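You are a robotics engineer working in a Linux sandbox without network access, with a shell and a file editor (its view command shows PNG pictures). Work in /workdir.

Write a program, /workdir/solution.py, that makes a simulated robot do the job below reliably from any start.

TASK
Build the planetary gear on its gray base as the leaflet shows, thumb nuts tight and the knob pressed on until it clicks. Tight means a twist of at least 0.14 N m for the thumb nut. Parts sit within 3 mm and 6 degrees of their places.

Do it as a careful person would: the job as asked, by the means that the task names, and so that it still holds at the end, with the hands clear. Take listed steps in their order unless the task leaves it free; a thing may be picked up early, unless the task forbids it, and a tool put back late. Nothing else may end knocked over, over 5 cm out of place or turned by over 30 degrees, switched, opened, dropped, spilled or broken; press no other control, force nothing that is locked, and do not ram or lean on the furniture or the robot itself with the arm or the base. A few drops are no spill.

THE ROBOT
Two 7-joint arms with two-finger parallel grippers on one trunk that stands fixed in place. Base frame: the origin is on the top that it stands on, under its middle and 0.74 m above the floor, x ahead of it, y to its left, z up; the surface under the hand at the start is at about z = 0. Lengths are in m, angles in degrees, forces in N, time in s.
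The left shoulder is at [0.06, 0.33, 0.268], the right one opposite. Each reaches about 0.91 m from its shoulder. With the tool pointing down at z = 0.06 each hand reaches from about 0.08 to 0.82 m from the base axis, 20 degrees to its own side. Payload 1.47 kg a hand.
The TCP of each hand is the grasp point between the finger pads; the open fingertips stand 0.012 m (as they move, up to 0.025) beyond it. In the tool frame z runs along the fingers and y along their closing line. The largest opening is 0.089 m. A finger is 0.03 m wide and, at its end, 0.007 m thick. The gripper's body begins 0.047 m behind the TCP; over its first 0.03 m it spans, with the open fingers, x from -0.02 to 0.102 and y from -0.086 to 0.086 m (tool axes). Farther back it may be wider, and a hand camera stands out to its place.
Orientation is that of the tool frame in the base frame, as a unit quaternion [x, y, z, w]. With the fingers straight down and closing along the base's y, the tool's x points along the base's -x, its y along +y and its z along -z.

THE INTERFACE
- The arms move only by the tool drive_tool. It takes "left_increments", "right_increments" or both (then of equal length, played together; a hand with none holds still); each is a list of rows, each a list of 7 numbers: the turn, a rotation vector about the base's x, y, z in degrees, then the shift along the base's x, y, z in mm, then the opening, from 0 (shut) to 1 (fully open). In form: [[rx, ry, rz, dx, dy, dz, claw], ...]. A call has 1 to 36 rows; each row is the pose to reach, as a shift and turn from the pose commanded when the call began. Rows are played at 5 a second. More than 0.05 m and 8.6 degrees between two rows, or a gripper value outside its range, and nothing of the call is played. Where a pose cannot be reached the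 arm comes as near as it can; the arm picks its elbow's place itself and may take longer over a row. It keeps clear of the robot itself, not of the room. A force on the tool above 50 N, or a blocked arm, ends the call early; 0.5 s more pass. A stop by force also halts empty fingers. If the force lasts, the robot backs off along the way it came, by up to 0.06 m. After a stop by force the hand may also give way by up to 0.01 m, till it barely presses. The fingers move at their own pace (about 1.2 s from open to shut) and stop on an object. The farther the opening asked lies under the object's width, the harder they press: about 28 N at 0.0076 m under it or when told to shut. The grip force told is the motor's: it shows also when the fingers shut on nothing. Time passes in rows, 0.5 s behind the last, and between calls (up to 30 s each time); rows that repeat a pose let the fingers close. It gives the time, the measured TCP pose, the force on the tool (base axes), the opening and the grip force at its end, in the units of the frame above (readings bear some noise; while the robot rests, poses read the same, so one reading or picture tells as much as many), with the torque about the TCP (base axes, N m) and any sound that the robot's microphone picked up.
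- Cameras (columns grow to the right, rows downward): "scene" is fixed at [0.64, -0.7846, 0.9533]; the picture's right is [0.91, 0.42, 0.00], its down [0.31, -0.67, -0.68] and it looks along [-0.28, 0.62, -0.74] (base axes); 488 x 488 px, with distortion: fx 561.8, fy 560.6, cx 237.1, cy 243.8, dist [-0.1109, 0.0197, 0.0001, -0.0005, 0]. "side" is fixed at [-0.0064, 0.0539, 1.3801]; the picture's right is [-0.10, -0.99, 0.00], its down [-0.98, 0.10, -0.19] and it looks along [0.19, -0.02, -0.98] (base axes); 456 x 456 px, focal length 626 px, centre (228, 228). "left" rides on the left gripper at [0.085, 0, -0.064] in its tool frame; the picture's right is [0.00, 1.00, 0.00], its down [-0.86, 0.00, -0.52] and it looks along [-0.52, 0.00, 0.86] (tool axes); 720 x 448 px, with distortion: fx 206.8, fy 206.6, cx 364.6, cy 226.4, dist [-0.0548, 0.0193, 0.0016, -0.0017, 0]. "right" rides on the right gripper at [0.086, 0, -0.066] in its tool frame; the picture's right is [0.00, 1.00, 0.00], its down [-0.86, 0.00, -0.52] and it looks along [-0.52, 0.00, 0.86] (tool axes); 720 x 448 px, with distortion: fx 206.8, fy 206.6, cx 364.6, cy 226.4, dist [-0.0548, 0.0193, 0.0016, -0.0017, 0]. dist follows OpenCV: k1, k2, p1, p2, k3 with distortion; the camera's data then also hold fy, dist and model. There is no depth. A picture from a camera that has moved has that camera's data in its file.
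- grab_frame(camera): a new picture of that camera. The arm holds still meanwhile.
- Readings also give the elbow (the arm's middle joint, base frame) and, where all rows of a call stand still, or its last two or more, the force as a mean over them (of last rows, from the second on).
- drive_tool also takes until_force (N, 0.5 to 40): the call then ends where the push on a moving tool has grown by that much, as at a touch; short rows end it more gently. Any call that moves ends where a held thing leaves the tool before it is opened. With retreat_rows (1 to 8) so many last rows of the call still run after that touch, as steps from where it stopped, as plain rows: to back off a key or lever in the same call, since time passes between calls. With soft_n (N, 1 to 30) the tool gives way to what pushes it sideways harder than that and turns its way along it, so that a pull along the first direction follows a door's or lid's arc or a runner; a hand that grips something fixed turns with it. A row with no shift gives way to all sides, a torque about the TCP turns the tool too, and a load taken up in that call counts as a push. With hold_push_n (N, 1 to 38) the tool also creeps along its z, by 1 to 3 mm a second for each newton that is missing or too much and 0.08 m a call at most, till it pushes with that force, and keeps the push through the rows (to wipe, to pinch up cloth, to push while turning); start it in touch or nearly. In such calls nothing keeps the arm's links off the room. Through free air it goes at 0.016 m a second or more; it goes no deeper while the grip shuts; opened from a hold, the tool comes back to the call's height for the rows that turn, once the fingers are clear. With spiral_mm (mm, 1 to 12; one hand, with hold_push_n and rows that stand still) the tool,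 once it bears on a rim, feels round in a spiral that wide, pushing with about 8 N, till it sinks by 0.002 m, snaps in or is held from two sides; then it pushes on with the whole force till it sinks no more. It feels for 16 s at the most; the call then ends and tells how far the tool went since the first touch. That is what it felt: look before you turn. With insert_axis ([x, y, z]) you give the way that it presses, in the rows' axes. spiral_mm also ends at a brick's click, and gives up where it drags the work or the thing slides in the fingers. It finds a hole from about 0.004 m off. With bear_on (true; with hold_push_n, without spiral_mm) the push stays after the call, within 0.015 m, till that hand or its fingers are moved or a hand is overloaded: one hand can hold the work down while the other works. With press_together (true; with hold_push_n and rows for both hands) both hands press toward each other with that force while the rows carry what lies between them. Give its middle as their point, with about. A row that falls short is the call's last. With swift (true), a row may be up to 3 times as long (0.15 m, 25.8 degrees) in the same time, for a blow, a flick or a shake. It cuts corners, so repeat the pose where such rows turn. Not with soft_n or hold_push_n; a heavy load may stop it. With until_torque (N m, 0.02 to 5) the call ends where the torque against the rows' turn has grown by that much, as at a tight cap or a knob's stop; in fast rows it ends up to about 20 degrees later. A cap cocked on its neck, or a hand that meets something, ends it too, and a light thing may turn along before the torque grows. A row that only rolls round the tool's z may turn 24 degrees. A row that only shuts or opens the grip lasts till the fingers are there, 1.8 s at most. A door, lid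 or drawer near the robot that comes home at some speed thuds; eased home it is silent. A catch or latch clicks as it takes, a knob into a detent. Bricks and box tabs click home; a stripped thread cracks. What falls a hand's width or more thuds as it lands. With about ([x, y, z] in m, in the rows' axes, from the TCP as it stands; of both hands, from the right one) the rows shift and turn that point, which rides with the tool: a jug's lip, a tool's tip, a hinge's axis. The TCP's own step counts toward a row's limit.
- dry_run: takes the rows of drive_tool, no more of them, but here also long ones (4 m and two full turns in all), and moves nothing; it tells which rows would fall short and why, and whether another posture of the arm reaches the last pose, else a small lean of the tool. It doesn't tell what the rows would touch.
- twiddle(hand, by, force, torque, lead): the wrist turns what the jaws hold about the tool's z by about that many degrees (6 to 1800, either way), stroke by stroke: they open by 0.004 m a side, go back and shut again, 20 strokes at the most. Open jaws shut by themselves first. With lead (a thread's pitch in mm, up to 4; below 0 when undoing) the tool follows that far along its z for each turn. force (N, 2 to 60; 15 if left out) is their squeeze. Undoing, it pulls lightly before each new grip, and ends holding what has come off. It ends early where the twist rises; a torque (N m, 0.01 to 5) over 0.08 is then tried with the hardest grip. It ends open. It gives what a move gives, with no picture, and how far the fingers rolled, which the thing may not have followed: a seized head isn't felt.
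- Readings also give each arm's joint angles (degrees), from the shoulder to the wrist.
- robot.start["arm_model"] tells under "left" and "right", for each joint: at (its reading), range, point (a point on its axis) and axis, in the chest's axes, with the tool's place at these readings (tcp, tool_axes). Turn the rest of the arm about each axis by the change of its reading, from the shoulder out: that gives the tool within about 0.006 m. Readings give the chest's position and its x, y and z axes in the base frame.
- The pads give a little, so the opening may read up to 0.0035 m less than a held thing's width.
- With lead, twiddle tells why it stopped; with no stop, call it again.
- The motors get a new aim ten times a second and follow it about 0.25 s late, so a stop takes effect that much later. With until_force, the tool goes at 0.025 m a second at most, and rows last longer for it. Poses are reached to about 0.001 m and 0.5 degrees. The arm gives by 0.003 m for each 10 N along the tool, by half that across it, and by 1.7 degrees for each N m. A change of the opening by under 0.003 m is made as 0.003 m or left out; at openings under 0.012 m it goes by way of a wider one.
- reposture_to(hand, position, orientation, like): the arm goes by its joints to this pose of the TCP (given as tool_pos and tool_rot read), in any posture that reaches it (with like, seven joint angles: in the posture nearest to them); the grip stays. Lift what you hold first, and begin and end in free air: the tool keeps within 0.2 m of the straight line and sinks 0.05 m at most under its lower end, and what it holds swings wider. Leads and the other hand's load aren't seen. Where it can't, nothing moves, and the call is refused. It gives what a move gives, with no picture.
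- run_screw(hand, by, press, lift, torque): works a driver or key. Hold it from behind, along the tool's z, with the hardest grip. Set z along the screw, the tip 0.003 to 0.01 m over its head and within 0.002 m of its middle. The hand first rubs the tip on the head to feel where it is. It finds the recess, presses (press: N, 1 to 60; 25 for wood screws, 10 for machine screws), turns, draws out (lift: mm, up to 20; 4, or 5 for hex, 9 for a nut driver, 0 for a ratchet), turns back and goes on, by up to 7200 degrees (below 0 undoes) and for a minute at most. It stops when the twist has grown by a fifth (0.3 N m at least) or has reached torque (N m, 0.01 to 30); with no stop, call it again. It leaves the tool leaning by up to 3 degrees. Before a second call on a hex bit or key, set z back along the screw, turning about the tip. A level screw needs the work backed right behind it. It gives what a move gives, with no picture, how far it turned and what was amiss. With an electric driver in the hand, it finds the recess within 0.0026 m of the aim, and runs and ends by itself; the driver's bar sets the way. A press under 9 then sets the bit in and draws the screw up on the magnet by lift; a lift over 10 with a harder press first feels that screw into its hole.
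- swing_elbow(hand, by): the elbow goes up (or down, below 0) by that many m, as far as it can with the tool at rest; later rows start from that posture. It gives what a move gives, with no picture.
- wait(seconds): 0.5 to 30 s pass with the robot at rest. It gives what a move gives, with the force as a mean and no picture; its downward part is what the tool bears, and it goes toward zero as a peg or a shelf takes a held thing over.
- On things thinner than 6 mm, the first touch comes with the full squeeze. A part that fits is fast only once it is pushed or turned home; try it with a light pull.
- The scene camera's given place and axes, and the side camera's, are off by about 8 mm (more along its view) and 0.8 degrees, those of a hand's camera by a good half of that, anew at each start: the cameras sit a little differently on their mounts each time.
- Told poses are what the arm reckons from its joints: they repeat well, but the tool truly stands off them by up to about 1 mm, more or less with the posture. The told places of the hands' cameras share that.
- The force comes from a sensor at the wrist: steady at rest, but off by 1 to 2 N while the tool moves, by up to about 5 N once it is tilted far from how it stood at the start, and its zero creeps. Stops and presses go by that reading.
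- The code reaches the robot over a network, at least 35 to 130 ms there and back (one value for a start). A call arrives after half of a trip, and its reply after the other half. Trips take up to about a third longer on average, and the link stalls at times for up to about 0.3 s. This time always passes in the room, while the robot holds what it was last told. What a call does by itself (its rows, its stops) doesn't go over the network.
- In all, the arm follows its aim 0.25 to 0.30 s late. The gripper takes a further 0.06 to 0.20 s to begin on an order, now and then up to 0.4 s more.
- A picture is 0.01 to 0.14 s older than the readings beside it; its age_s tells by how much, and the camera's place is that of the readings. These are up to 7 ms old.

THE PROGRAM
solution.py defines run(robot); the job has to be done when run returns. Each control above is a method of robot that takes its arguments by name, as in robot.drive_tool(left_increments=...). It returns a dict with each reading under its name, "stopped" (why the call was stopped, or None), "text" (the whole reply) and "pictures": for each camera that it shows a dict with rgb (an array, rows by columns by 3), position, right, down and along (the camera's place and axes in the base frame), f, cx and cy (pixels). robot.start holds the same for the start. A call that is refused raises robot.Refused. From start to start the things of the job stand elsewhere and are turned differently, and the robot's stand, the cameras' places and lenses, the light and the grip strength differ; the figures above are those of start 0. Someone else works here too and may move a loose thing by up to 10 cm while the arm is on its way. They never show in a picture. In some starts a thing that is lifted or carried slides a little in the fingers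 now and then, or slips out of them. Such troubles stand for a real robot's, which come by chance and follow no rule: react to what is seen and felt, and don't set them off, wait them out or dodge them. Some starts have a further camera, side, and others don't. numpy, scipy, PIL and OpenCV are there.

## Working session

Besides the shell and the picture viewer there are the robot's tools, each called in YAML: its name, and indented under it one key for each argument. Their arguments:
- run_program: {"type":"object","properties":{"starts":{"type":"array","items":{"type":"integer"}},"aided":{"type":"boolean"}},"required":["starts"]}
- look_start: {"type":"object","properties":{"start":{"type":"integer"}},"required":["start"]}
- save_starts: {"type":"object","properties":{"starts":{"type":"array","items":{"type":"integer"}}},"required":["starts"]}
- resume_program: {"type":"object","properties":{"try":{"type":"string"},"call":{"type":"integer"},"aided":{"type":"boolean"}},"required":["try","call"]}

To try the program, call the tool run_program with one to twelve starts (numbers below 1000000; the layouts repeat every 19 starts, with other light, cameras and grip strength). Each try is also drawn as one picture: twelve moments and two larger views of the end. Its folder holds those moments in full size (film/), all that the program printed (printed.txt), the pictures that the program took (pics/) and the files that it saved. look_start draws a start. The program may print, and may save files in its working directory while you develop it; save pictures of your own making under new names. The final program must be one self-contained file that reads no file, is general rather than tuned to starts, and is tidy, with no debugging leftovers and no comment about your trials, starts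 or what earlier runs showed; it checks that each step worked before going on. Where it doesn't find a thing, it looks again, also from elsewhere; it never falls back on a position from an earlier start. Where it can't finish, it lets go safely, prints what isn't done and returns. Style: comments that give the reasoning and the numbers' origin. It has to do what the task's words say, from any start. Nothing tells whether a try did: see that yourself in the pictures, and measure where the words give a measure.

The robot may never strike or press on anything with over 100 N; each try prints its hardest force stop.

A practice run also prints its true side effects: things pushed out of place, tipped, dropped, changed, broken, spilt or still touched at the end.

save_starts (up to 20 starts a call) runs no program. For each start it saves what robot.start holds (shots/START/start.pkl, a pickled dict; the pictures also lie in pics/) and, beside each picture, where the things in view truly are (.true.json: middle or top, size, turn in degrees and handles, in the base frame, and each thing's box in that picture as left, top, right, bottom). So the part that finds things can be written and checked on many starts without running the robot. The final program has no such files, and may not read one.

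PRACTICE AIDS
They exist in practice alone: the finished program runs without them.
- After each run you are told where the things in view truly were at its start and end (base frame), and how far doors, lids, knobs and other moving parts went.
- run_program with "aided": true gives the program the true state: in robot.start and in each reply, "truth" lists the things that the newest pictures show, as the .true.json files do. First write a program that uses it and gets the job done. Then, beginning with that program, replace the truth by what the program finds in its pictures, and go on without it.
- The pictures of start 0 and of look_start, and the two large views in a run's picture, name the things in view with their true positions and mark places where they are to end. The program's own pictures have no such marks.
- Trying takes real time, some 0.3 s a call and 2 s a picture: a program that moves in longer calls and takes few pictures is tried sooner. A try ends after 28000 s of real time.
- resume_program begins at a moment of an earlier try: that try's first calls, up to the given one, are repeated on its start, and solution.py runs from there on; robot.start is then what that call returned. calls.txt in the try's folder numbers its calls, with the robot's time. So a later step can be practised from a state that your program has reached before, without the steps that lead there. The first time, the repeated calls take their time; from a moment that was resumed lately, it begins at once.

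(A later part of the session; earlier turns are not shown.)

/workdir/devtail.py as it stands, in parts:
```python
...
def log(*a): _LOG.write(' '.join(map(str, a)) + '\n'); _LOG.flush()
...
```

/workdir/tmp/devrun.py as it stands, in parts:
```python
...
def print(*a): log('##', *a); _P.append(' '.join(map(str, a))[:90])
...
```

View /workdir/tmp/a.png

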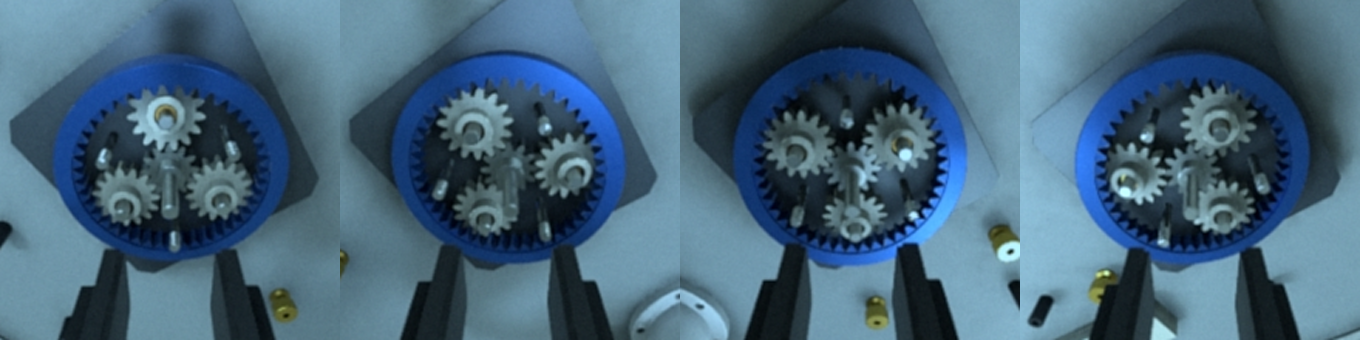

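```bash
cd /workdir && cat > tmp/t42.py <<'EOF'
import glob,re,numpy as np,collections
D=collections.defaultdict(list)
for f in sorted(glob.glob('/workdir/runs/03[4-9]_*/log.txt')+glob.glob('/workdir/runs/0[4-9]*/log.txt')):
    for l in open(f):
        m=re.match(r'#C (\w+) +pic \d+ \[.*?\] m(\S+) \[\S+ \S+ (\S+)\] m(\S+) (\w+)',l)
        if m: D[m[1]].append((float(m[4]),float(m[3]),m[5]=='ok'))
for k,v in D.items():
    v=np.array(v); o=v[v[:,2]>0]
    print(k,len(v),'NOT',int((v[:,2]==0).sum()),'merit',np.percentile(o[:,0],[0,5,50,100]).round(2),'dz',np.percentile(o[:,1],[0,5,50,95,100]).round(1))
EOF
python3 tmp/t42.py; grep -h -B1 -A1 'no longer stand' runs/038_start88/log.txt | cut -c1-120; grep -h '^#F sun' runs/038_start88/log.txt; grep -B12 -m1 'base seems' runs/038_start89/log.txt | grep -E '^#' | cut -c1-150;  grep -h '^#B ' runs/038_start89/log.txt | head -5
```

```text
bear 25 NOT 2 merit [0.49 0.51 0.65 0.87] dz [-2.1 -1.9 -1.2 -0.3  0. ]
pin 84 NOT 0 merit [0.18 0.27 0.46 0.72] dz [-1.  -0.8 -0.5  0.2  0.9]
bush 84 NOT 0 merit [0.35 0.41 0.55 0.67] dz [-1.1 -0.8 -0.   0.9  1.4]
plan 94 NOT 0 merit [0.26 0.34 0.49 0.59] dz [-2.1 -1.6 -0.6  0.2  0.8]
sun 22 NOT 0 merit [0.21 0.23 0.36 0.45] dz [-2.3 -1.8 -0.8  0.4  3.2]
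ring 22 NOT 1 merit [0.43 0.48 0.59 0.64] dz [-0.6 -0.6  0.1  0.3  0.4]
spac 71 NOT 5 merit [0.24 0.29 0.4  0.61] dz [-0.2  0.3  1.8  2.3  2.7]
carr 21 NOT 0 merit [0.41 0.44 0.48 0.58] dz [0.8 0.9 1.6 2.3 2.6]
thum 66 NOT 0 merit [0.29 0.46 0.6  0.7 ] dz [-1.3 -0.8  0.   0.8  0.9]
knob 22 NOT 0 merit [0.31 0.37 0.51 0.64] dz [-2.2 -2.1 -1.6 -0.1  0. ]
 268 pic#76 left
## The sun gear: things no longer stand where they were seen.
 269 repo l 459 [270.2 519.4 379.9] y17.0 F[0.8 -0.6 0.1] T[0.10 0.11 0.00] g26.5   
--
 298 pic#90 left
## The sun gear: things no longer stand where they were seen.
 299 repo l 521 [270.0 520.4 379.8] y17.1 F[0.5 -0.8 -0.1] T[0.13 0.08 0.00] g26.5   
#F sun gear sun[301 -123]46
#F sun gear sun[300 -122]54
#F sun gear sun[300 -122]50
#F sun gear sun[300 -80]38
#F sun gear sun[218 -100]47
#H bear pic 33 [0.3 -0.3 0.4] m0.72 [0.3 -0.3 0.3] m0.72 took [0.0 0.0 0.0] TRUE [0.6 -2.0 0.3] yaw 0 tilt 0
#B 1.9 m0.52 False
## The bearing: the base seems to have moved.
#B start [316.3 129.6 0.0] 0.14
#B 1.9 m0.52 False
#B now [316.2 129.6 0.0] -0.01
#B 0.5 m0.55 True
#B 0.2 m0.69 True
```

```bash
cd /workdir && ls && wc -l src/*.py && cat src/a_head.py src/b_arm.py
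```

```text
__pycache__
cam.py
dev.py
devtail.py
ev.sh
fitbase0.py
kin0.py
lg.sh
lib0.py
log.txt
mk.sh
mont.py
pics
py.sh
runs
seg.sh
sg.sh
shots
show.sh
solution.py
src
start0
sub.py
tmp
topview.py
   50 src/a_head.py
  193 src/b_arm.py
  130 src/c_view.py
  111 src/d_base.py
  415 src/e_shape.py
  297 src/g_cell.py
  277 src/h_job.py
  287 src/i_build.py
 1760 total
"""Builds the planetary gear of the leaflet on its gray base.

Only the two hand cameras are used. Each is first calibrated on the base, whose outline and holes
are known. Every part is then looked at from straight above, taken from the top, looked at again
in the fingers, set in by feel and checked in a picture before the next one is fetched.

Lengths are in m and angles in degrees unless a name or a comment says otherwise.
"""
import math
from collections import namedtuple

import cv2
import numpy as np
from scipy.ndimage import gaussian_filter1d
from scipy.optimize import least_squares
from scipy.spatial.transform import Rotation

MM = 0.001
X, Y, Z = np.eye(3)


class Stuck(Exception):
    """The job can't be carried on; the text says why."""


def polar(radius, angle):
    a = np.radians(angle)
    return np.stack([radius * np.cos(a), radius * np.sin(a)], -1)


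def bearing_of(v):
    return math.degrees(math.atan2(v[1], v[0]))


def wrap(angle, period=360.0):
    return (angle + period / 2) % period - period / 2


def at(xy, z):
    xy = np.asarray(xy, float)[..., :2]
    return np.concatenate([xy, np.broadcast_to(z, xy.shape[:-1])[..., None]], -1)


def unit(v):
    return v / np.maximum(np.linalg.norm(v, axis=-1, keepdims=True), 1e-12)


def spin(angle):
    return Rotation.from_euler("z", angle, degrees=True)


# ---------------------------------------------------------------------------------------------
# The arms
# ---------------------------------------------------------------------------------------------

FULL_GAP = 89 * MM
TIP = 25 * MM           # the fingertips stand this far beyond the TCP at openings under 40 mm
CAMERA_OUT, CAMERA_UP = 85 * MM, 65 * MM
TRAVEL_Z = 0.14         # TCP height of an empty hand: its tips clear the finished gear by 29 mm


class Setback(Exception):
    """One attempt has failed; another may work."""


class Lost(Setback):
    """A part is not where it should be; it has to be sought near the place given."""

    def __init__(self, why, place):
        super().__init__(why)
        self.place = place[:2]


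def tool(yaw, lean=0.0):
    """Fingers down. At yaw 0 the camera is on the -x side; a lean above 0 raises the camera."""
    return Rotation.from_euler("ZY", [yaw, 180 + lean], degrees=True)


def hand_balls(gap):
    """The hand as balls (x, y, z, radius) in the tool frame, sized from the robot's description."""
    balls = [(85, 0, -66, 22), (50, 0, -85, 20), (0, 0, -87, 40), (-50, 0, -135, 35),
             (0, 0, -165, 50), (0, 0, -235, 55)]
    for s in (-1, 1):
        y = gap / MM / 2
        balls += [(x, s * (y + 3.5), 21.5, 3.5) for x in (-12, -6, 0, 6, 12)]   # the pad's end
        balls += [(x, s * (y + 3.5), z, 3.5) for x in (-12, 12) for z in (14, 6, -2, -10)]      # its sides
        balls += [(x, s * (y + 10.5), 13.5, 3.5) for x in (-5, 5)]              # its backing
        balls += [(0, s * (y + 16), -18, 12), (0, s * 52, -45, 15), (0, s * 45, -87, 40)]
    return np.array(balls) * MM


class Arm:
    """One arm with its hand and camera."""

    def __init__(self, robot, side):
        self.robot, self.side, self.reply = robot, side, robot.start
        self.sign = 1 if side == "left" else -1
        model = robot.start["arm_model"][side]
        self.shoulder = np.array(robot.start["chest position"]) + model["point"][1]
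        self.shoulder[:2] = (np.array(robot.start["chest position"]) + model["point"][0])[:2]
        self.limits = np.array(model["range"])
        self.aim, self.aim_rot, self.aim_gap = self.pos, self.rot, FULL_GAP
        self.mount = np.zeros(6)
        self.base = None        # the base as this arm reckons it
        self.wall = math.inf    # y of the wall on the left
        self.parked = False
        self.held = None        # the part in its fingers, in the tool frame

    def read(self, name):
        return np.array(self.reply[f"{self.side}_{name}"], float)

    @property
    def pos(self):
        return self.read("tool_pos")

    @property
    def rot(self):
        return Rotation.from_quat(self.read("tool_rot"))

    @property
    def gap(self):
        return float(self.read("finger_gap"))

    @property
    def yaw(self):
        return bearing_of(self.aim_rot.apply([0, 1, 0])) - 90

    @property
    def load(self):
        """The held part in the robot's frame."""
        return self.held.out_of(self.pos, self.rot)

    def bearing(self, xy):
        return bearing_of(np.asarray(xy)[:2] - self.shoulder[:2])

    def distance(self, xy):
        return float(np.linalg.norm(np.asarray(xy)[:2] - self.shoulder[:2]))

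    def within_reach(self, pos, least=0.215):
        """The nearest place, on the same line from the shoulder, where the hand can point down."""
        b = self.bearing(pos)
        for distance in np.arange(np.clip(self.distance(pos), least, 0.68), 0.69, 0.01):
            pos = at(self.shoulder[:2] + polar(distance, b), pos[2])
            if self.posture(pos, tool(b + 180)) is not None:
                break
        return pos

    def posture(self, pos, rot):
        """Joint angles with the elbow straight above the arm's line, or None if there are none.

        Left to itself the arm lets its elbow drift outward, toward the wall; in this posture it
        takes the least room. The link sizes are those of the arm's model.
        """
        upper, upper_bend = math.hypot(0.293, 0.0525), math.atan2(0.0525, 0.293)
        fore, fore_bend = math.hypot(0.3425, 0.0775), math.atan2(0.0775, 0.3425)
        flange = pos - rot.apply([0, 0, 0.247]) - self.shoulder
        wrist = flange - at(polar(0.076, bearing_of(flange)), 0.0)
        for _ in range(30):     # the wrist's 76 mm offset turns with the forearm, hence the loop
            span = np.linalg.norm(wrist)
            if not 0.1 < span < upper + fore - 0.008:
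                return None
            slant = math.acos(wrist[2] / span)
            j2 = slant - math.acos((upper ** 2 + span ** 2 - fore ** 2) / (2 * upper * span)) - upper_bend
            pitch = slant + math.acos((fore ** 2 + span ** 2 - upper ** 2) / (2 * fore * span)) + fore_bend
            j1 = math.atan2(wrist[1], wrist[0])
            j5, j6, j7 = (Rotation.from_euler("ZY", [j1, pitch]).inv() * rot).as_euler("ZYZ")
            miss = flange + rot.apply(at(polar(0.076, -math.degrees(j7)), 0.0)) - wrist
            if np.linalg.norm(miss) < MM:
                joints = np.degrees([j1, j2, 0, pitch - j2, j5, j6, j7])
                joints[::2] *= -self.sign
                joints[6] = wrap(joints[6] - 180)
                free = (joints > self.limits[:, 0] + 2) & (joints < self.limits[:, 1] - 2)
                # Near the shoulder the elbow leans back, and its housing stands 0.11 m to the side.
                elbow = self.shoulder[1] + upper * math.sin(j2 + upper_bend) * math.sin(j1)
                bulge = 0.11 * math.cos(j1) + 0.055 * abs(math.sin(j1))
                return joints if free.all() and elbow + bulge < self.wall else None
            wrist = wrist + 0.6 * miss
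        return None

    def finish(self, reply, guarded=False):
        """Takes a reply. After a stop the next rows count from where the hand stands."""
        self.reply, self.parked, stop = reply, False, reply["stopped"]
        if stop:
            self.aim, self.aim_rot = self.pos, self.rot
        if self.held and (self.gap < 4 * MM or "left the tool" in str(stop)):     # the thinnest part is 8 mm wide
            self.held = None
            raise Lost("it slipped out of the fingers", self.pos)
        if stop and not guarded:
            raise Setback(stop)
        return stop

    def drive(self, pos=None, rot=None, gap=None, step=0.03, rest=1, **options):
        """A straight move in rows of the given step. Gives the reason of a stop, or None."""
        pos = self.aim if pos is None else np.asarray(pos, float)
        rot = self.aim_rot if rot is None else rot
        self.aim_gap = self.aim_gap if gap is None else min(gap, FULL_GAP)
        shift, turn = pos - self.aim, (rot * self.aim_rot.inv()).as_rotvec(degrees=True)
        n = min(36 - rest, math.ceil(max(np.linalg.norm(shift) / step, np.linalg.norm(turn) / 8, 1)))
        rows = [[*map(float, turn * k / n), *map(float, shift * k / n / MM), self.aim_gap / FULL_GAP]
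                for k in [*range(1, n + 1)] + [n] * rest]
        reply = self.robot.drive_tool(**{f"{self.side}_increments": rows}, **options)
        self.aim, self.aim_rot = pos, rot
        return self.finish(reply, guarded=bool(options))

    def reaches(self, pos):
        """Whether the hand could go straight to a place; the arm may be in its own way."""
        reply = self.robot.dry_run(**{f"{self.side}_increments": [[0, 0, 0, *map(float, (pos - self.aim) / MM), 0.5]]})
        return f"{self.side} hand would fall short" not in reply

    def steer(self, pos, rot, **options):
        """Like drive, but adds what the arm fell short by last time: friction holds it back alike on a like way."""
        return self.drive(pos + self.aim - self.pos, self.aim_rot * self.rot.inv() * rot, **options)

    def feel(self, width):
        """Feels in a spiral of this width (mm) for a hole under the held part, and pushes it in. Gives whether it found one."""
        found = self.drive(rest=4, hold_push_n=8, spiral_mm=width, insert_axis=[0, 0, -1])
        self.aim, self.aim_rot = self.pos, self.rot
        return bool(found)

    def rise(self, z, step=0.03):
        if self.aim[2] < z:
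            self.drive(at(self.aim, z), step=step, rest=0)

    def travel(self, pos, rot):
        """A move by the joints through free air. Gives whether the hand got there."""
        joints = self.posture(pos, rot)
        if joints is None:
            return False
        try:
            reply = self.robot.reposture_to(hand=self.side, position=[*map(float, pos)],
                                            orientation=[*map(float, rot.as_quat())], like=[*map(float, joints)])
        except self.robot.Refused:
            return False
        self.aim, self.aim_rot = np.asarray(pos, float), rot
        self.finish(reply)
        return np.linalg.norm(self.pos - pos) < 5 * MM

    def view(self):
        view = View(self.robot.grab_frame(camera=self.side)["pictures"][self.side], self.mount)
        if self.base is not None:
            view.spare_fingers(self.pos, self.rot, self.gap)
        return view
```

```bash
cd /workdir && cat src/h_job.py
```

```text
# ---------------------------------------------------------------------------------------------
# Taking parts and setting them down
# ---------------------------------------------------------------------------------------------

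Handling = namedtuple("Handling", "tip width entry release seat")
# In mm: how high the fingertips hold a part and how wide it is there; then the heights of its
# underside where it first meets the gear, where the fingers let go, and where it belongs.
# Parts are held as deep as the gear leaves room for, so that a slide doesn't lose them at once.
HANDLING = {shape: Handling(*np.array(sizes) * MM) for shape, sizes in {
    BEARING: (5.5, 22, 18, 13.3, 11.5), PIN: (17, 8, 18, 6, 6), BUSHING: (6, 12, 52, 18, 18),
    PLANET: (13.5, 20, 52, 22, 22), SUN: (32, 8, 24, 12, 12), RING: (7, 17, 34, 27.5, 18),
    SPACER: (3, 14, 57, 35, 18), CARRIER: (8, 26, 76, 44, 44), NUT: (14, 21, 56.3, 56.3, 50),
    KNOB: (13, 29.3, 76, 66, 64)}.items()}
CARRY_Z = 0.16      # TCP height with a part: even the sun, slid to the fingertips, then clears the studs
PAD_ENDS = np.array([[-15 * MM, 0, TIP], [15 * MM, 0, TIP]])
AMPLE = 8 * MM      # more room than this for the hand is no better

# A hand at a part: the part, the tool's pose and opening, and its drawbacks, counted as room lost.
Way = namedtuple("Way", "part pos rot gap cost arm", defaults=[None])
DETOUR = 9 * MM     # the cost of a hold from which the part has to be set down and taken anew


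def upright_holds(thing):
    """The ways to hold a part that stands, or is tipped by up to 40 degrees."""
    shape, how = thing.shape, HANDLING[thing.shape]
    if shape is RING:   # by its wall, at a gap: the inner pad then rests evenly on two teeth
        places = [(polar(57.5 * MM, a), a + quarter) for a in np.arange(42) * shape.period for quarter in (-90, 90)]
    else:   # the hand comes straight down, so the pads have to pass a tipped part on both sides
        up = thing.rot.inv().apply(Z)
        places = [((0, 0), bearing_of(up) + a) for a in range(0, 360, 15)
                  if abs(np.hypot(*up[:2]) * math.sin(math.radians(a))) * (shape.height - how.tip) < 3 * MM]
    # In a tight spot it is held higher up, or near an end of the pads. Beside the arm's own column the
    # hand has to lean; it then holds 4 mm from the pads' lower corner, which keeps that off the table.
    holds = [(0, along, z) for along in (0, -10, 10) for z in {how.tip, max(how.tip, shape.height - 8 * MM)}]
    holds += [(lean, -11 * np.sign(lean), how.tip + 4 * MM * abs(math.sin(math.radians(lean))))
              for lean in (15, -15, 30, -30, 45, -40)]
    for lean, along, z in holds:
        cost = 0.0 if z == how.tip and not along else DETOUR + abs(lean) / 15 * MM
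        for xy, yaw in places:
            rot = tool(yaw, lean)
            pos = at(xy, z) - rot.apply([along * MM, 0, TIP])
            yield Way(thing, thing.pos + thing.rot.apply(pos), thing.rot * rot, how.width, cost)


def fallen_holds(thing):
    """The ways to hold a part that lies on its side or its head.

    The hand can lean from -40 to 55 degrees over the table, so one grip can turn a part by a
    quarter. It is held at 4/5 of its length, which keeps the pads off the table when it is stood up.
    """
    shape, heading, across = thing.shape, bearing_of(thing.axis), 2 * thing.shape.radius
    # Each as: the hand's yaw and lean, the place along the pads (mm) and along the part, width, cost.
    if thing.axis[2] < -0.75:
        holds = [(yaw, lean, 0, 0.8, across, cost) for yaw in range(0, 360, 15) for lean, cost in ((-30, 0), (0, DETOUR))]
    else:
        holds = [(heading, 55, -15, 0.8, across, 0), (heading, 45, -15, 0.8, across, MM)]
        # Where there's no room for that, it is fetched out as it lies: by its sides, or end to end.
        holds += [(heading + half, lean, along, share, across, DETOUR + (abs(along) / 10 + abs(share - 0.5)) * MM)
                  for half in (0, 180) for lean, along in ((0, 0), (0, -10), (0, 10), (25, -11), (-25, 11))
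                  for share in (0.2, 0.5, 0.8)]
        if abs(thing.axis[2]) < 0.35:
            length = shape.height + across * abs(thing.axis[2])
            holds += [(heading + quarter, 0, along, 0.5, length, DETOUR + 2 * MM) for quarter in (-90, 90) for along in (0, -10, 10)]
    for yaw, lean, along, share, width, cost in holds:
        point, rot = thing.pos + thing.axis * share * shape.height, tool(yaw, lean)
        for deep, risk in ((12 * MM, 0), (4 * MM, 2 * MM)):     # how far the pads reach below its axis
            z = max(thing.bottom + 1.2 * MM, point[2] - deep, 1.2 * MM) - rot.apply(PAD_ENDS)[:, 2].min()
            yield Way(thing, at(point - rot.apply([along * MM, 0, TIP]), z), rot, width, cost + risk)


def tool_for(held, pos, rot):
    """The pose of the tool that puts a held part at this pose."""
    turned = rot * held.rot.inv()
    return pos - turned.apply(held.pos), turned


def leans_alike(one, other):
    """Whether two ways use the same hand at the same lean."""
    return one.arm is other.arm and abs(one.rot.apply(X)[2] - other.rot.apply(X)[2]) < 0.1


def akin(one, other, angle=17):
    return (leans_alike(one, other) and np.linalg.norm((one.pos - other.pos)[:2]) < 25 * MM
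            and (one.rot * other.rot.inv()).magnitude() < math.radians(angle))


class Porter(Cell):
    """Takes loose parts, carries them and sets them down."""

    def __init__(self, robot):
        super().__init__(robot)
        self.tried = []     # the ways used in the present step; after a setback others are favoured

    def best(self, ways, but=None):
        """The way that leaves the hand most room for its cost, or None. Among equals the wrist stays mid-range."""
        def cost(way):
            off = wrap(bearing_of(way.rot.apply(Y)) - 90 - way.arm.bearing(way.pos) - 180)
            return way.cost + abs(off) * 0.015 * MM

        chosen, most = None, -math.inf
        for price, way in sorted(((cost(way), way) for way in ways), key=lambda entry: entry[0]):
            if AMPLE - price <= most:
                break
            # An overlap counts fourfold, but isn't ruled out: the hand goes down by feel.
            room = self.clearance(way.pos, way.rot, way.gap, but)
            merit = min(AMPLE, room, 4 * room) - price - 5 * MM * sum(akin(way, other) for other in self.tried)
            if merit > most and room > -4 * MM and all(way.arm.posture(at(way.pos, z), spin(a) * way.rot) is not None
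                                                       for z, a in ((way.pos[2], -5), (CARRY_Z, 5))):
                chosen, most = way, merit
        return chosen

    def ways_to_take(self, thing):
        """The left hand is preferred, as the base is on its side, and so is an opening with 7 mm to spare on each side."""
        ends = [thing]
        if thing.shape in EITHER_WAY and thing.axis[2] < 0.3:
            ends.append(Thing(thing.shape, thing.pos + thing.axis * thing.shape.height, thing.rot * tool(0), thing.among))
        return [way._replace(arm=arm, gap=way.gap + 2 * spare * MM, cost=way.cost + (7 - spare + 4 * (arm is self.right)) * MM)
                for end in ends for way in (upright_holds if end.axis[2] > 0.75 else fallen_holds)(end)
                for arm in self.arms for spare in (7, 3)]

    def approach(self, thing):
        """Brings a hand over a loose part. Gives the way to take it."""
        ways = self.ways_to_take(thing)
        for _ in range(30):
            way = self.best(ways, thing)
            if way is None:
                break
            if self.go(way.arm, at(way.pos, TRAVEL_Z), way.rot) and way.arm.reaches(way.pos):
                return way
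            # The robot is in its own way. Another turn of the hand seldom helps; another lean or hand does.
            ways = [other._replace(cost=other.cost + 5 * MM * leans_alike(other, way))
                    for other in ways if not akin(other, way, 6)]
            self.tried.append(way)
        self.things.remove(thing)
        self.missed.append(thing)
        raise Setback("no hand can get at it")

    def known(self, shape, near=None):
        """The loose part of a kind that is surest, or the one at a place."""
        things = [thing for thing in self.things if thing.shape is shape]
        if near is not None:
            things = [thing for thing in things if np.linalg.norm((thing.pos - near)[:2]) < 12 * MM]
        return max(things, key=lambda thing: thing.rank, default=None)

    def look_closely(self, way):
        """Lowers the fingertips to 15 mm above a part and looks at it. Gives it, or None if it isn't there."""
        arm, part = way.arm, way.part
        above = part.posts()[:, 3].max() + 15 * MM - (way.pos + way.rot.apply(PAD_ENDS))[:, 2].min()
        if arm.drive(way.pos + Z * above, way.rot, way.gap, step=0.005, rest=2, until_force=5):
            raise Setback("the hand met something on its way down")
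        sign = part if part.hole is None else part.among[0]     # a pin shows faintly, its rack plainly
        seen = sign.moved().fit([arm.view()], ON_A_LEVEL)
        if seen.merit < FAINT * LEAST_MERIT[sign.shape] or np.linalg.norm(seen.middle - sign.middle) > 4 * MM:
            return None
        return part.within(sign.pos, sign.rot).out_of(seen.pos, seen.rot)

    def take(self, thing):
        """Closes a hand on a loose part. Gives the arm that holds it."""
        shape, way = thing.shape, self.approach(thing)
        arm = way.arm
        if thing.stands or thing.hole is not None:
            # Things may have been moved meanwhile, so the part and its neighbours are looked for anew.
            self.note(arm.view(), KINDS)
            thing = self.known(shape, thing.pos)
            way = thing and self.best([other for other in self.ways_to_take(thing) if akin(other, way)], thing)
            if not way:
                raise Setback("things no longer stand where they were seen")
        self.tried.append(way)
        held, seen = way.part.within(way.pos, way.rot), self.look_closely(way)
        if seen is None and thing.hole is not None:
            raise Setback("the rack is no longer where it was seen")
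        self.things.remove(thing)
        if seen is None:
            raise Lost("it is no longer where it was seen", thing.middle)
        pos, rot = tool_for(held, seen.pos, seen.rot)
        arm.steer(pos, rot, step=0.005 if thing.stands else 0.002, until_force=4)
        if np.linalg.norm(arm.pos - pos) > 3.5 * MM:
            raise Lost("the fingers didn't get down beside it", thing.middle)
        arm.drive(gap=0.0)
        if thing.hole is not None:
            self.racked.remove(thing.hole)
        if abs(arm.gap - HANDLING[shape].width) > 2.5 * MM if thing.stands else arm.gap < 4 * MM:
            raise Lost("the fingers didn't close on it", thing.middle)
        # The pads have centred it between them; along them it is where it stood.
        arm.held = seen.within(arm.pos, arm.rot)
        arm.held.pos[1] = held.pos[1]
        return arm

    def lift(self, arm):
        """By feel at first, as the part may stand in a hole or between others. None weighs over 2 N."""
        if arm.drive(at(arm.aim, min(arm.aim[2] + 20 * MM, CARRY_Z)), step=0.003, rest=0, until_force=9):
            self.let_go(arm)
            self.base_in_doubt = True
            raise Lost("it is held fast", arm.pos)
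        arm.rise(CARRY_Z, step=0.02)

    def inspect(self, arm):
        """Looks whether the held part has slid up or down in the fingers, and where it now is. Gives the picture."""
        view, thing = arm.view(), arm.load
        thing.among = self.built(arm)[1:]
        x, y, z = arm.rot.as_matrix().T
        if thing.shape is RING:     # held at its rim, it also turns in the fingers
            freedoms = [shift(x, 2 * MM), shift(y, 0.5 * MM), shift(Z, 2 * MM), turn(Z, 3), turn(x, 1), turn(y, 3)]
        else:
            freedoms = [shift(x, 0.2 * MM), shift(y, 0.2 * MM), shift(Z, 2 * MM), turn(Z, 0.5)]
        depth = thing.shape.height - HANDLING[thing.shape].tip
        same = thing.moved().fit([view], freedoms, WIDE if thing.shape is RING else (2, 1.5, 1.2))
        slid = max((thing.moved(-Z * s).fit([view], freedoms) for s in np.arange(-8 * MM, depth, 3 * MM)),
                   key=lambda other: other.merit)
        self.seen = same, slid
        # Little of a part shows between the black pads, so a slide is believed only where it is plain.
        if slid.merit > max(same.merit + 0.15, 0.33) and abs(slid.pos[2] - thing.pos[2]) > 3 * MM:
            arm.held = slid.within(arm.pos, arm.rot)
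        elif thing.shape is RING:
            arm.held = same.within(arm.pos, arm.rot)
        return view

    def bring(self, arm, pos, rots):
        """Carries the held part to above a place, in the turn that leaves the hand most room. Gives that turn, or None."""
        way = self.best([Way(Thing(arm.held.shape, pos, rot), *tool_for(arm.held, pos, rot), arm.gap + 7 * MM, 0.0, arm)
                         for rot in rots])
        if way is None or not self.go(arm, at(way.pos, CARRY_Z), way.rot):
            return None
        self.tried.append(way)
        return way.part.rot

    def lower(self, arm, pos, rot, **options):
        """Steers the held part to a pose. Gives the reason of a stop, or None."""
        return arm.steer(*tool_for(arm.held, pos, rot), **options)

    def let_go(self, arm):
        """Opens the fingers a little and draws them up, clear of the part."""
        arm.held = None
        arm.drive(gap=max(arm.gap + 7 * MM, arm.aim_gap))
        arm.rise(arm.aim[2] + 45 * MM, step=0.01)

    def is_handy(self, thing):
        """Whether the left hand could take a part at no cost."""
        return self.best([way for way in self.ways_to_take(thing) if way.cost == 0]) is not None

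    def set_down(self, arm):
        """Puts the held part on free table where the left hand can take it well: upright, else on its side. Gives it."""
        held, shape = arm.held, arm.held.shape
        lean = math.degrees(math.atan2(held.axis[0], -held.axis[2]))
        # A squat part that is let go at up to 25 degrees from a rest finds it by itself; a slender one falls over.
        slack = 0 if shape in (PIN, SUN) else 25
        tilt = min(RESTS[shape], key=lambda rest: (max(abs(lean - math.copysign(rest, lean) - 7.5) - 47.5 - slack, 0), rest))
        upright, lean = tilt == 0, float(np.clip(lean - math.copysign(tilt, lean), -40, 55))
        if abs(held.axis[1]) > 0.5:     # held end to end, it can't be stood up
            upright, lean = False, 0.0
        rots = [tool(yaw, lean) * held.rot for yaw in range(0, 360, 30)]
        z = max(shape.depth(rots[0]), MM - tool(0, lean).apply(PAD_ENDS - held.pos)[:, 2].min())
        posts = np.concatenate([thing.posts() for thing in self.things + self.built(arm)])
        # The other kit begins 0.45 m to the right of the base.
        places = [np.array([x, y]) for x in np.arange(0.2, 0.5, 0.02)
                  for y in np.arange(max(-0.14, self.base[1] - 0.34), self.base[1] + 0.3, 0.02)]
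        room = [(np.linalg.norm(posts[:, :2] - xy, axis=1) - posts[:, 2]).min() for xy in places]
        for k in np.argsort(room)[::-1]:
            pos = at(places[k], z)
            if room[k] < shape.radius + 10 * MM:
                break
            if not 0.3 < self.left.distance(pos) < 0.58:
                continue
            if upright:
                handy = rots if self.is_handy(Thing(shape, at(pos, 0.0), spin(0))) else []
            else:
                handy = [rot for rot in rots if self.is_handy(Thing(shape, pos, rot))]
            rot = self.bring(arm, pos, handy)
            if rot is not None:
                self.lower(arm, pos + Z * 30 * MM, rot, step=0.02)
                self.lower(arm, pos - Z * 12 * MM, rot, step=0.002, until_force=2)
                thing = arm.load
                self.let_go(arm)
                return thing
        raise Stuck("there is no free place to set a part down")
```

```bash
cd /workdir && cat src/i_build.py
```

```text
# ---------------------------------------------------------------------------------------------
# Building
# ---------------------------------------------------------------------------------------------

LEAFLET = [(shape, xy) for shape, places in (
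    (BEARING, MIDDLE), (PIN, PIN_HOLES), (BUSHING, PIN_HOLES), (PLANET, PIN_HOLES), (SUN, MIDDLE), (RING, MIDDLE),
    (SPACER, STUDS), (CARRIER, MIDDLE), (NUT, STUDS), (KNOB, MIDDLE)) for xy in places]


def is_fit_to_set_in(held):
    """The long parts leave a leaning hand room above the gear; the others have to be held just as planned."""
    if held.shape in (PIN, SUN):
        return held.axis[2] < -0.5
    planned = np.array([0, 0, TIP + HANDLING[held.shape].tip])
    return held.axis[2] < -0.99 and (np.abs(held.pos - planned)[::2] < 4 * MM).all()


class Builder(Porter):
    """Builds the parts in, one after the other."""

    home = False    # whether the present part was felt to go in: a nut till it was tight, the knob till it clicked

    def phase(self, shape):
        """The turn on the base at which a part's teeth or holes fit, or None for a round part."""
        planets = [thing.yaw for thing in self.seated if thing.shape is PLANET]
        mean = np.angle(np.exp(15j * np.radians(planets)).sum(), deg=True) / 15
        return {PLANET: mean, SUN: -mean * 15 / 12, RING: mean * 15 / 42, CARRIER: 0.0}.get(shape)

    def seat(self, arm, shape, xy):
        """A part in its place, where this arm reckons that to be."""
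        thing = Thing(shape, at(xy, HANDLING[shape].seat), spin(self.phase(shape) or 0)).out_of(arm.base.pos, arm.base.rot)
        thing.among = self.built(arm)
        return thing

    def set_in(self, arm, seat):
        """Lowers the held part onto its place, feeling for it where it catches. Gives whether it went in."""
        def is_in():
            return arm.load.pos[2] < how.release + np.clip((how.entry - how.release) / 3, 1.2 * MM, 3.5 * MM)

        shape, how, place = seat.shape, HANDLING[seat.shape], seat.pos
        keyed = self.phase(shape) is not None
        rot = self.bring(arm, at(place, how.release), [seat.rot * spin(a) for a in np.arange(0, 359, shape.period if keyed else 15)])
        if rot is None:
            return False
        self.lower(arm, at(place, how.entry + 30 * MM), rot, step=0.02)
        if not self.base_stands(arm, self.inspect(arm)):
            self.base_in_doubt = True
            raise Setback("the base seems to have moved")
        self.lower(arm, at(place, how.entry + 3 * MM), rot, step=0.005, until_force=4)
        x, y = (unit(at(arm.rot.apply(axis), 0.0)) for axis in (X, Y))
        # The spiral finds a single hole. The ring and the carrier have to be right in their turn as well,
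        # and the flat bearing tips in the fingers from about 7 N on. These are lifted and tried a little aside.
        push = dict(step=0.002, until_force=4 if shape is NUT else 8)
        if shape in (RING, CARRIER):
            offsets = [(0, 0, 0), (0, 0, 0), (1, 0, 0), (-1, 0, 0), (0, 0, 1), (0, 0, -1), (0, 1, 0), (0, -1, 0),
                       (2, 0, 0), (-2, 0, 0), (0, 0, 2), (0, 0, -2)]
        elif shape is BEARING:
            push = dict(step=0.0005, until_force=2)
            offsets = [(*polar(math.sqrt(k) * 0.5, k * 137.5), 0) for k in range(20)]    # evenly spread, as in a sunflower
        else:
            offsets = [(0, 0, 0), (0, 0, 1), (0, 0, -1)]
        beyond = 6 * MM if shape is NUT else MM if how.release == how.seat else 0
        for k, (along, across, twist) in enumerate(offsets):
            aside = place + (along * x + across * y) * (0.6 if shape is CARRIER else 1.1) * MM
            turned = spin(keyed * twist * math.degrees(0.6 * MM / shape.radius)) * rot
            if k:
                z = arm.load.pos[2]
                arm.rise(arm.aim[2] + 3 * MM, step=0.003)
                self.lower(arm, at(aside, z + 2 * MM), turned)
            self.lower(arm, at(aside, how.release - beyond), turned, **push)
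            if not is_in():
                self.inspect(arm)
            if not is_in() and shape not in (RING, CARRIER, BEARING):
                z = arm.load.pos[2]
                self.base_in_doubt |= not arm.feel(2 + k)
                if arm.load.pos[2] < z - 3 * MM:
                    place = arm.load.pos
                if not is_in():
                    self.inspect(arm)
            if is_in():
                return True
        self.lift(arm)
        return False

    def tighten(self, arm):
        """Runs a nut down its stud till the wrist feels it tight. Gives whether it did.

        The thread's pitch is 1 mm, so it takes about 6 turns. 0.14 N m are asked for; the pads slip
        at little more than 0.2 N m, and the last calls ask less in case the grip is weak.
        """
        how, torques = HANDLING[NUT], [0.22, 0.22, 0.22, 0.19, 0.17, 0.16]
        way = min(arm.load.pos[2], how.entry) - how.seat
        arm.held, self.base_in_doubt = None, True
        while torques:
            # The hand follows the thread even where the pads slip, so it is given one spare turn at a time.
            reply = self.robot.twiddle(hand=arm.side, by=float(np.clip(way / MM * 360 + 180, 360, 1800)), lead=1,
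                                       torque=torques[0] if way > 0 else torques.pop(0), force=15)
            stop = arm.finish(reply, guarded=True)
            arm.aim, arm.aim_rot, arm.aim_gap = arm.pos, arm.rot, arm.gap
            if "torque asked" in str(stop):
                return True
            way -= max(reply["fingers rolled"], 180) / 360 * MM
            arm.drive(at(arm.aim, how.seat + max(way, 0) + how.tip + TIP), tool(arm.yaw))
        return False

    def press(self, arm):
        """Presses the knob on, which takes about 18 N. Gives whether it clicked."""
        for force in (22, 30, 38):
            arm.drive(arm.aim - Z * 10 * MM, step=0.002, until_force=force)
            if "snap" in str(arm.reply.get("heard")):
                return True
        return False

    def tamp(self, arm, seat):
        """Presses on the bearing with the shut fingers, as a picture hardly shows if it lies askew. Gives whether it is down."""
        down = seat.pos + Z * (seat.shape.height + TIP)
        arm.drive(down + Z * 12 * MM, gap=0.0, step=0.005, until_force=4)
        arm.steer(down - Z * 2 * MM, arm.aim_rot, step=0.001, until_force=6)
        if arm.pos[2] > down[2] + 1.5 * MM:
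            arm.feel(2)
            self.base_in_doubt = True
        is_down = arm.pos[2] < down[2] + 1.5 * MM
        self.let_go(arm)
        return is_down

    def on_the_way(self, seat):
        """A part in its place, and at each height above it where it may have caught."""
        how = HANDLING[seat.shape]
        return [seat.moved(Z * z) for z in np.arange(0, how.entry - how.seat + 3 * MM, 3 * MM)]

    def check(self, seat, view):
        """Whether a picture shows the part just let go in its place."""
        freedoms = [shift(Z, 2 * MM), turn(Z, 3), shift(X, 0.1 * MM), shift(Y, 0.1 * MM)]
        rots = spins(PLANET) if seat.shape is PLANET else [seat.rot]
        fits = [Thing(seat.shape, thing.pos, rot, seat.among).fit([view], freedoms) for thing in self.on_the_way(seat) for rot in rots]
        best = max(fits, key=lambda thing: thing.merit + 0.05 * self.sits(thing, seat))
        self.seen = fits[0], best
        return best if self.sits(best, seat) and best.merit > min(FAINT * LEAST_MERIT[seat.shape], 0.2) else None

    def read_planets(self, arm, view):
        """Measures how the planets are turned, as the sun may have turned them on its way in."""
        built = self.built(arm)
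        for planet, where in zip(self.seated, built[-len(self.seated):]):
            if planet.shape is PLANET:
                others = [thing for thing in built if thing is not where]
                seen = max((Thing(PLANET, where.pos, rot, others).fit([view], ON_A_LEVEL) for rot in spins(PLANET)),
                           key=lambda thing: thing.merit)
                if seen.merit > LEAST_MERIT[PLANET]:
                    planet.rot = spin(seen.yaw - arm.base.yaw)

    @staticmethod
    def sits(thing, seat):
        """Pictures tell a height to 3 mm only, but a part that catches stands at least 6 mm too high."""
        off = thing.middle - seat.middle
        return np.linalg.norm(off[:2]) < 2.5 * MM and abs(off[2]) < 3.5 * MM and thing.tilt < 5

    def recover(self, shape, xy, places):
        """Seeks a missing part near each of the places in turn. Gives it if it sits in its seat, else enters it as loose."""
        places = [(place, True) for place in places]
        while places:
            place, first = places.pop(0)
            arm, views = self.look_round(place)
            if len(views) < 2:
                continue
            seat = self.seat(arm, shape, xy)
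            guesses = self.on_the_way(seat)
            if shape is PIN and self.known(RACK):   # it may have slid back into its hole
                guesses += self.pins(self.known(RACK), {0, 1, 2} - set(self.racked))
            thing = self.search(shape, place, arm, views, [one for one in guesses if np.linalg.norm(one.pos[:2] - place) < 0.14])
            self.seen = thing, thing
            # It takes more to believe that it is elsewhere after it was felt to go in.
            least = max(0.75 * LEAST_MERIT[shape], 0.3) + 0.08 * self.home
            if thing and thing.merit > least:
                if shape is BEARING and np.linalg.norm(thing.middle - seat.middle) < 6 * MM:
                    if self.go(arm, at(seat.pos, TRAVEL_Z), arm.aim_rot) and self.tamp(arm, seat):
                        return seat.within(arm.base.pos, arm.base.rot)
                elif self.sits(thing, seat) and (self.home or shape not in (NUT, KNOB)):
                    return thing.within(arm.base.pos, arm.base.rot)
                thing = next((pin for pin in guesses if pin.hole is not None and alike(pin, thing)), thing)
                self.racked += [thing.hole] * (thing.hole is not None)
                self.things.append(thing)
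                return None
            if self.home:   # it shows too faintly to tell, but nowhere else either
                return seat.within(arm.base.pos, arm.base.rot)
            if first and thing and thing.merit > least - 0.06 and np.linalg.norm(thing.middle[:2] - place) > 40 * MM:
                places.insert(0, (thing.middle[:2], False))     # it is worth a closer look
        return None

    def attempt(self, shape, xy, tries):
        """One attempt at a step. Gives the part, in the base's frame, if it is then built in."""
        self.home = False
        if not self.known(shape):
            self.survey(0.03 * (tries % 3 - 1))
        if not self.known(shape):
            last_seen = [thing.pos[:2] for thing in self.missed[::-1] if thing.shape is shape]
            return self.recover(shape, xy, [*last_seen, self.base, *np.array(self.spots())])
        # The ring and the carrier need all the accuracy that a hold taken from the bare table has.
        exact = self.known(shape).stands or shape not in (RING, CARRIER)
        arm = self.take(self.known(shape))
        seat = self.seat(arm, shape, xy)
        # A nut or the knob that is already on its shaft may cling to it, and is only driven home.
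        if shape not in (NUT, KNOB) or np.linalg.norm((arm.load.pos - seat.pos)[:2]) > 3 * MM:
            self.lift(arm)
            if not (exact and is_fit_to_set_in(arm.held) and self.set_in(arm, seat)):
                thing = self.set_down(arm)
                if thing.axis[2] < 0.99:
                    return self.recover(shape, xy, [thing.middle[:2]])
                self.things.append(Thing(shape, at(thing.pos, 0.0), spin(thing.yaw)))
                return None
        seat.rot, hold = spin(arm.load.yaw), arm.aim
        self.home = self.tighten(arm) if shape is NUT else self.press(arm) if shape is KNOB else True
        self.let_go(arm)
        if shape is BEARING:
            self.home = self.tamp(arm, seat)
        view = arm.view()
        thing = self.check(seat, view)
        if not (thing and self.home):
            raise Lost("it doesn't seem to sit in its place", seat.pos)
        if shape is SUN:
            self.read_planets(arm, view)
        if shape is PLANET and self.seated[-1].shape is PLANET:
            # The sun goes in only if all planets are turned alike; feeling for the pin may have turned this one.
            off = wrap(self.seat(arm, shape, xy).yaw - thing.yaw, PLANET.period)
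            if abs(off) > 3:
                arm.drive(hold + Z * MM, step=0.005, until_force=5)
                arm.drive(gap=0.0)
                arm.drive(rot=spin(off) * arm.aim_rot)
                self.let_go(arm)
                thing = self.check(seat, arm.view()) or thing
        return thing.within(arm.base.pos, arm.base.rot)

    def clear_hands(self):
        for arm in self.arms:
            if arm.held:
                self.lift(arm)
                self.things.append(self.set_down(arm))
            elif arm.aim[2] < TRAVEL_Z - MM:
                self.let_go(arm)
                arm.rise(TRAVEL_Z)

    def build_in(self, shape, xy):
        trouble, self.home, self.tried = None, False, []
        for tries in range(12):
            try:
                if trouble:
                    self.clear_hands()
                if self.base_in_doubt:
                    self.follow_base()
                if isinstance(trouble, Lost):
                    thing = self.recover(shape, xy, [trouble.place])
                else:
                    thing = self.attempt(shape, xy, tries)
                trouble = None
                if thing:
                    self.seated.append(Thing(shape, at(xy, HANDLING[shape].seat), spin(thing.yaw)))
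                    return
            except (Setback, self.robot.Refused) as why:
                print(f"The {shape.name}: {why}.")
                trouble = why
        raise Stuck(f"the {shape.name} could not be built in")

    def prepare(self):
        guess = self.find_base()
        for arm in self.arms:
            if not self.calibrate(arm, guess):
                raise Stuck(f"the {arm.side} camera could not be calibrated")
            self.base, guess = self.left.base.pos[:2], (*arm.base.pos[:2], arm.base.yaw)
        self.survey()


def run(robot):
    builder = Builder(robot)
    try:
        builder.prepare()
        for shape, xy in LEAFLET:
            builder.build_in(shape, xy)
        print("The planetary gear is built.")
    except (Stuck, Setback, robot.Refused) as why:
        print(f"Stopped: {why}. Not done:", ", ".join(shape.name for shape, _ in LEAFLET[len(builder.seated):]))
    try:
        builder.clear_hands()
        for arm in builder.arms:
            builder.park(arm)
    except (Stuck, Setback, robot.Refused) as why:
        print(f"The hands could not be parked: {why}.")
```

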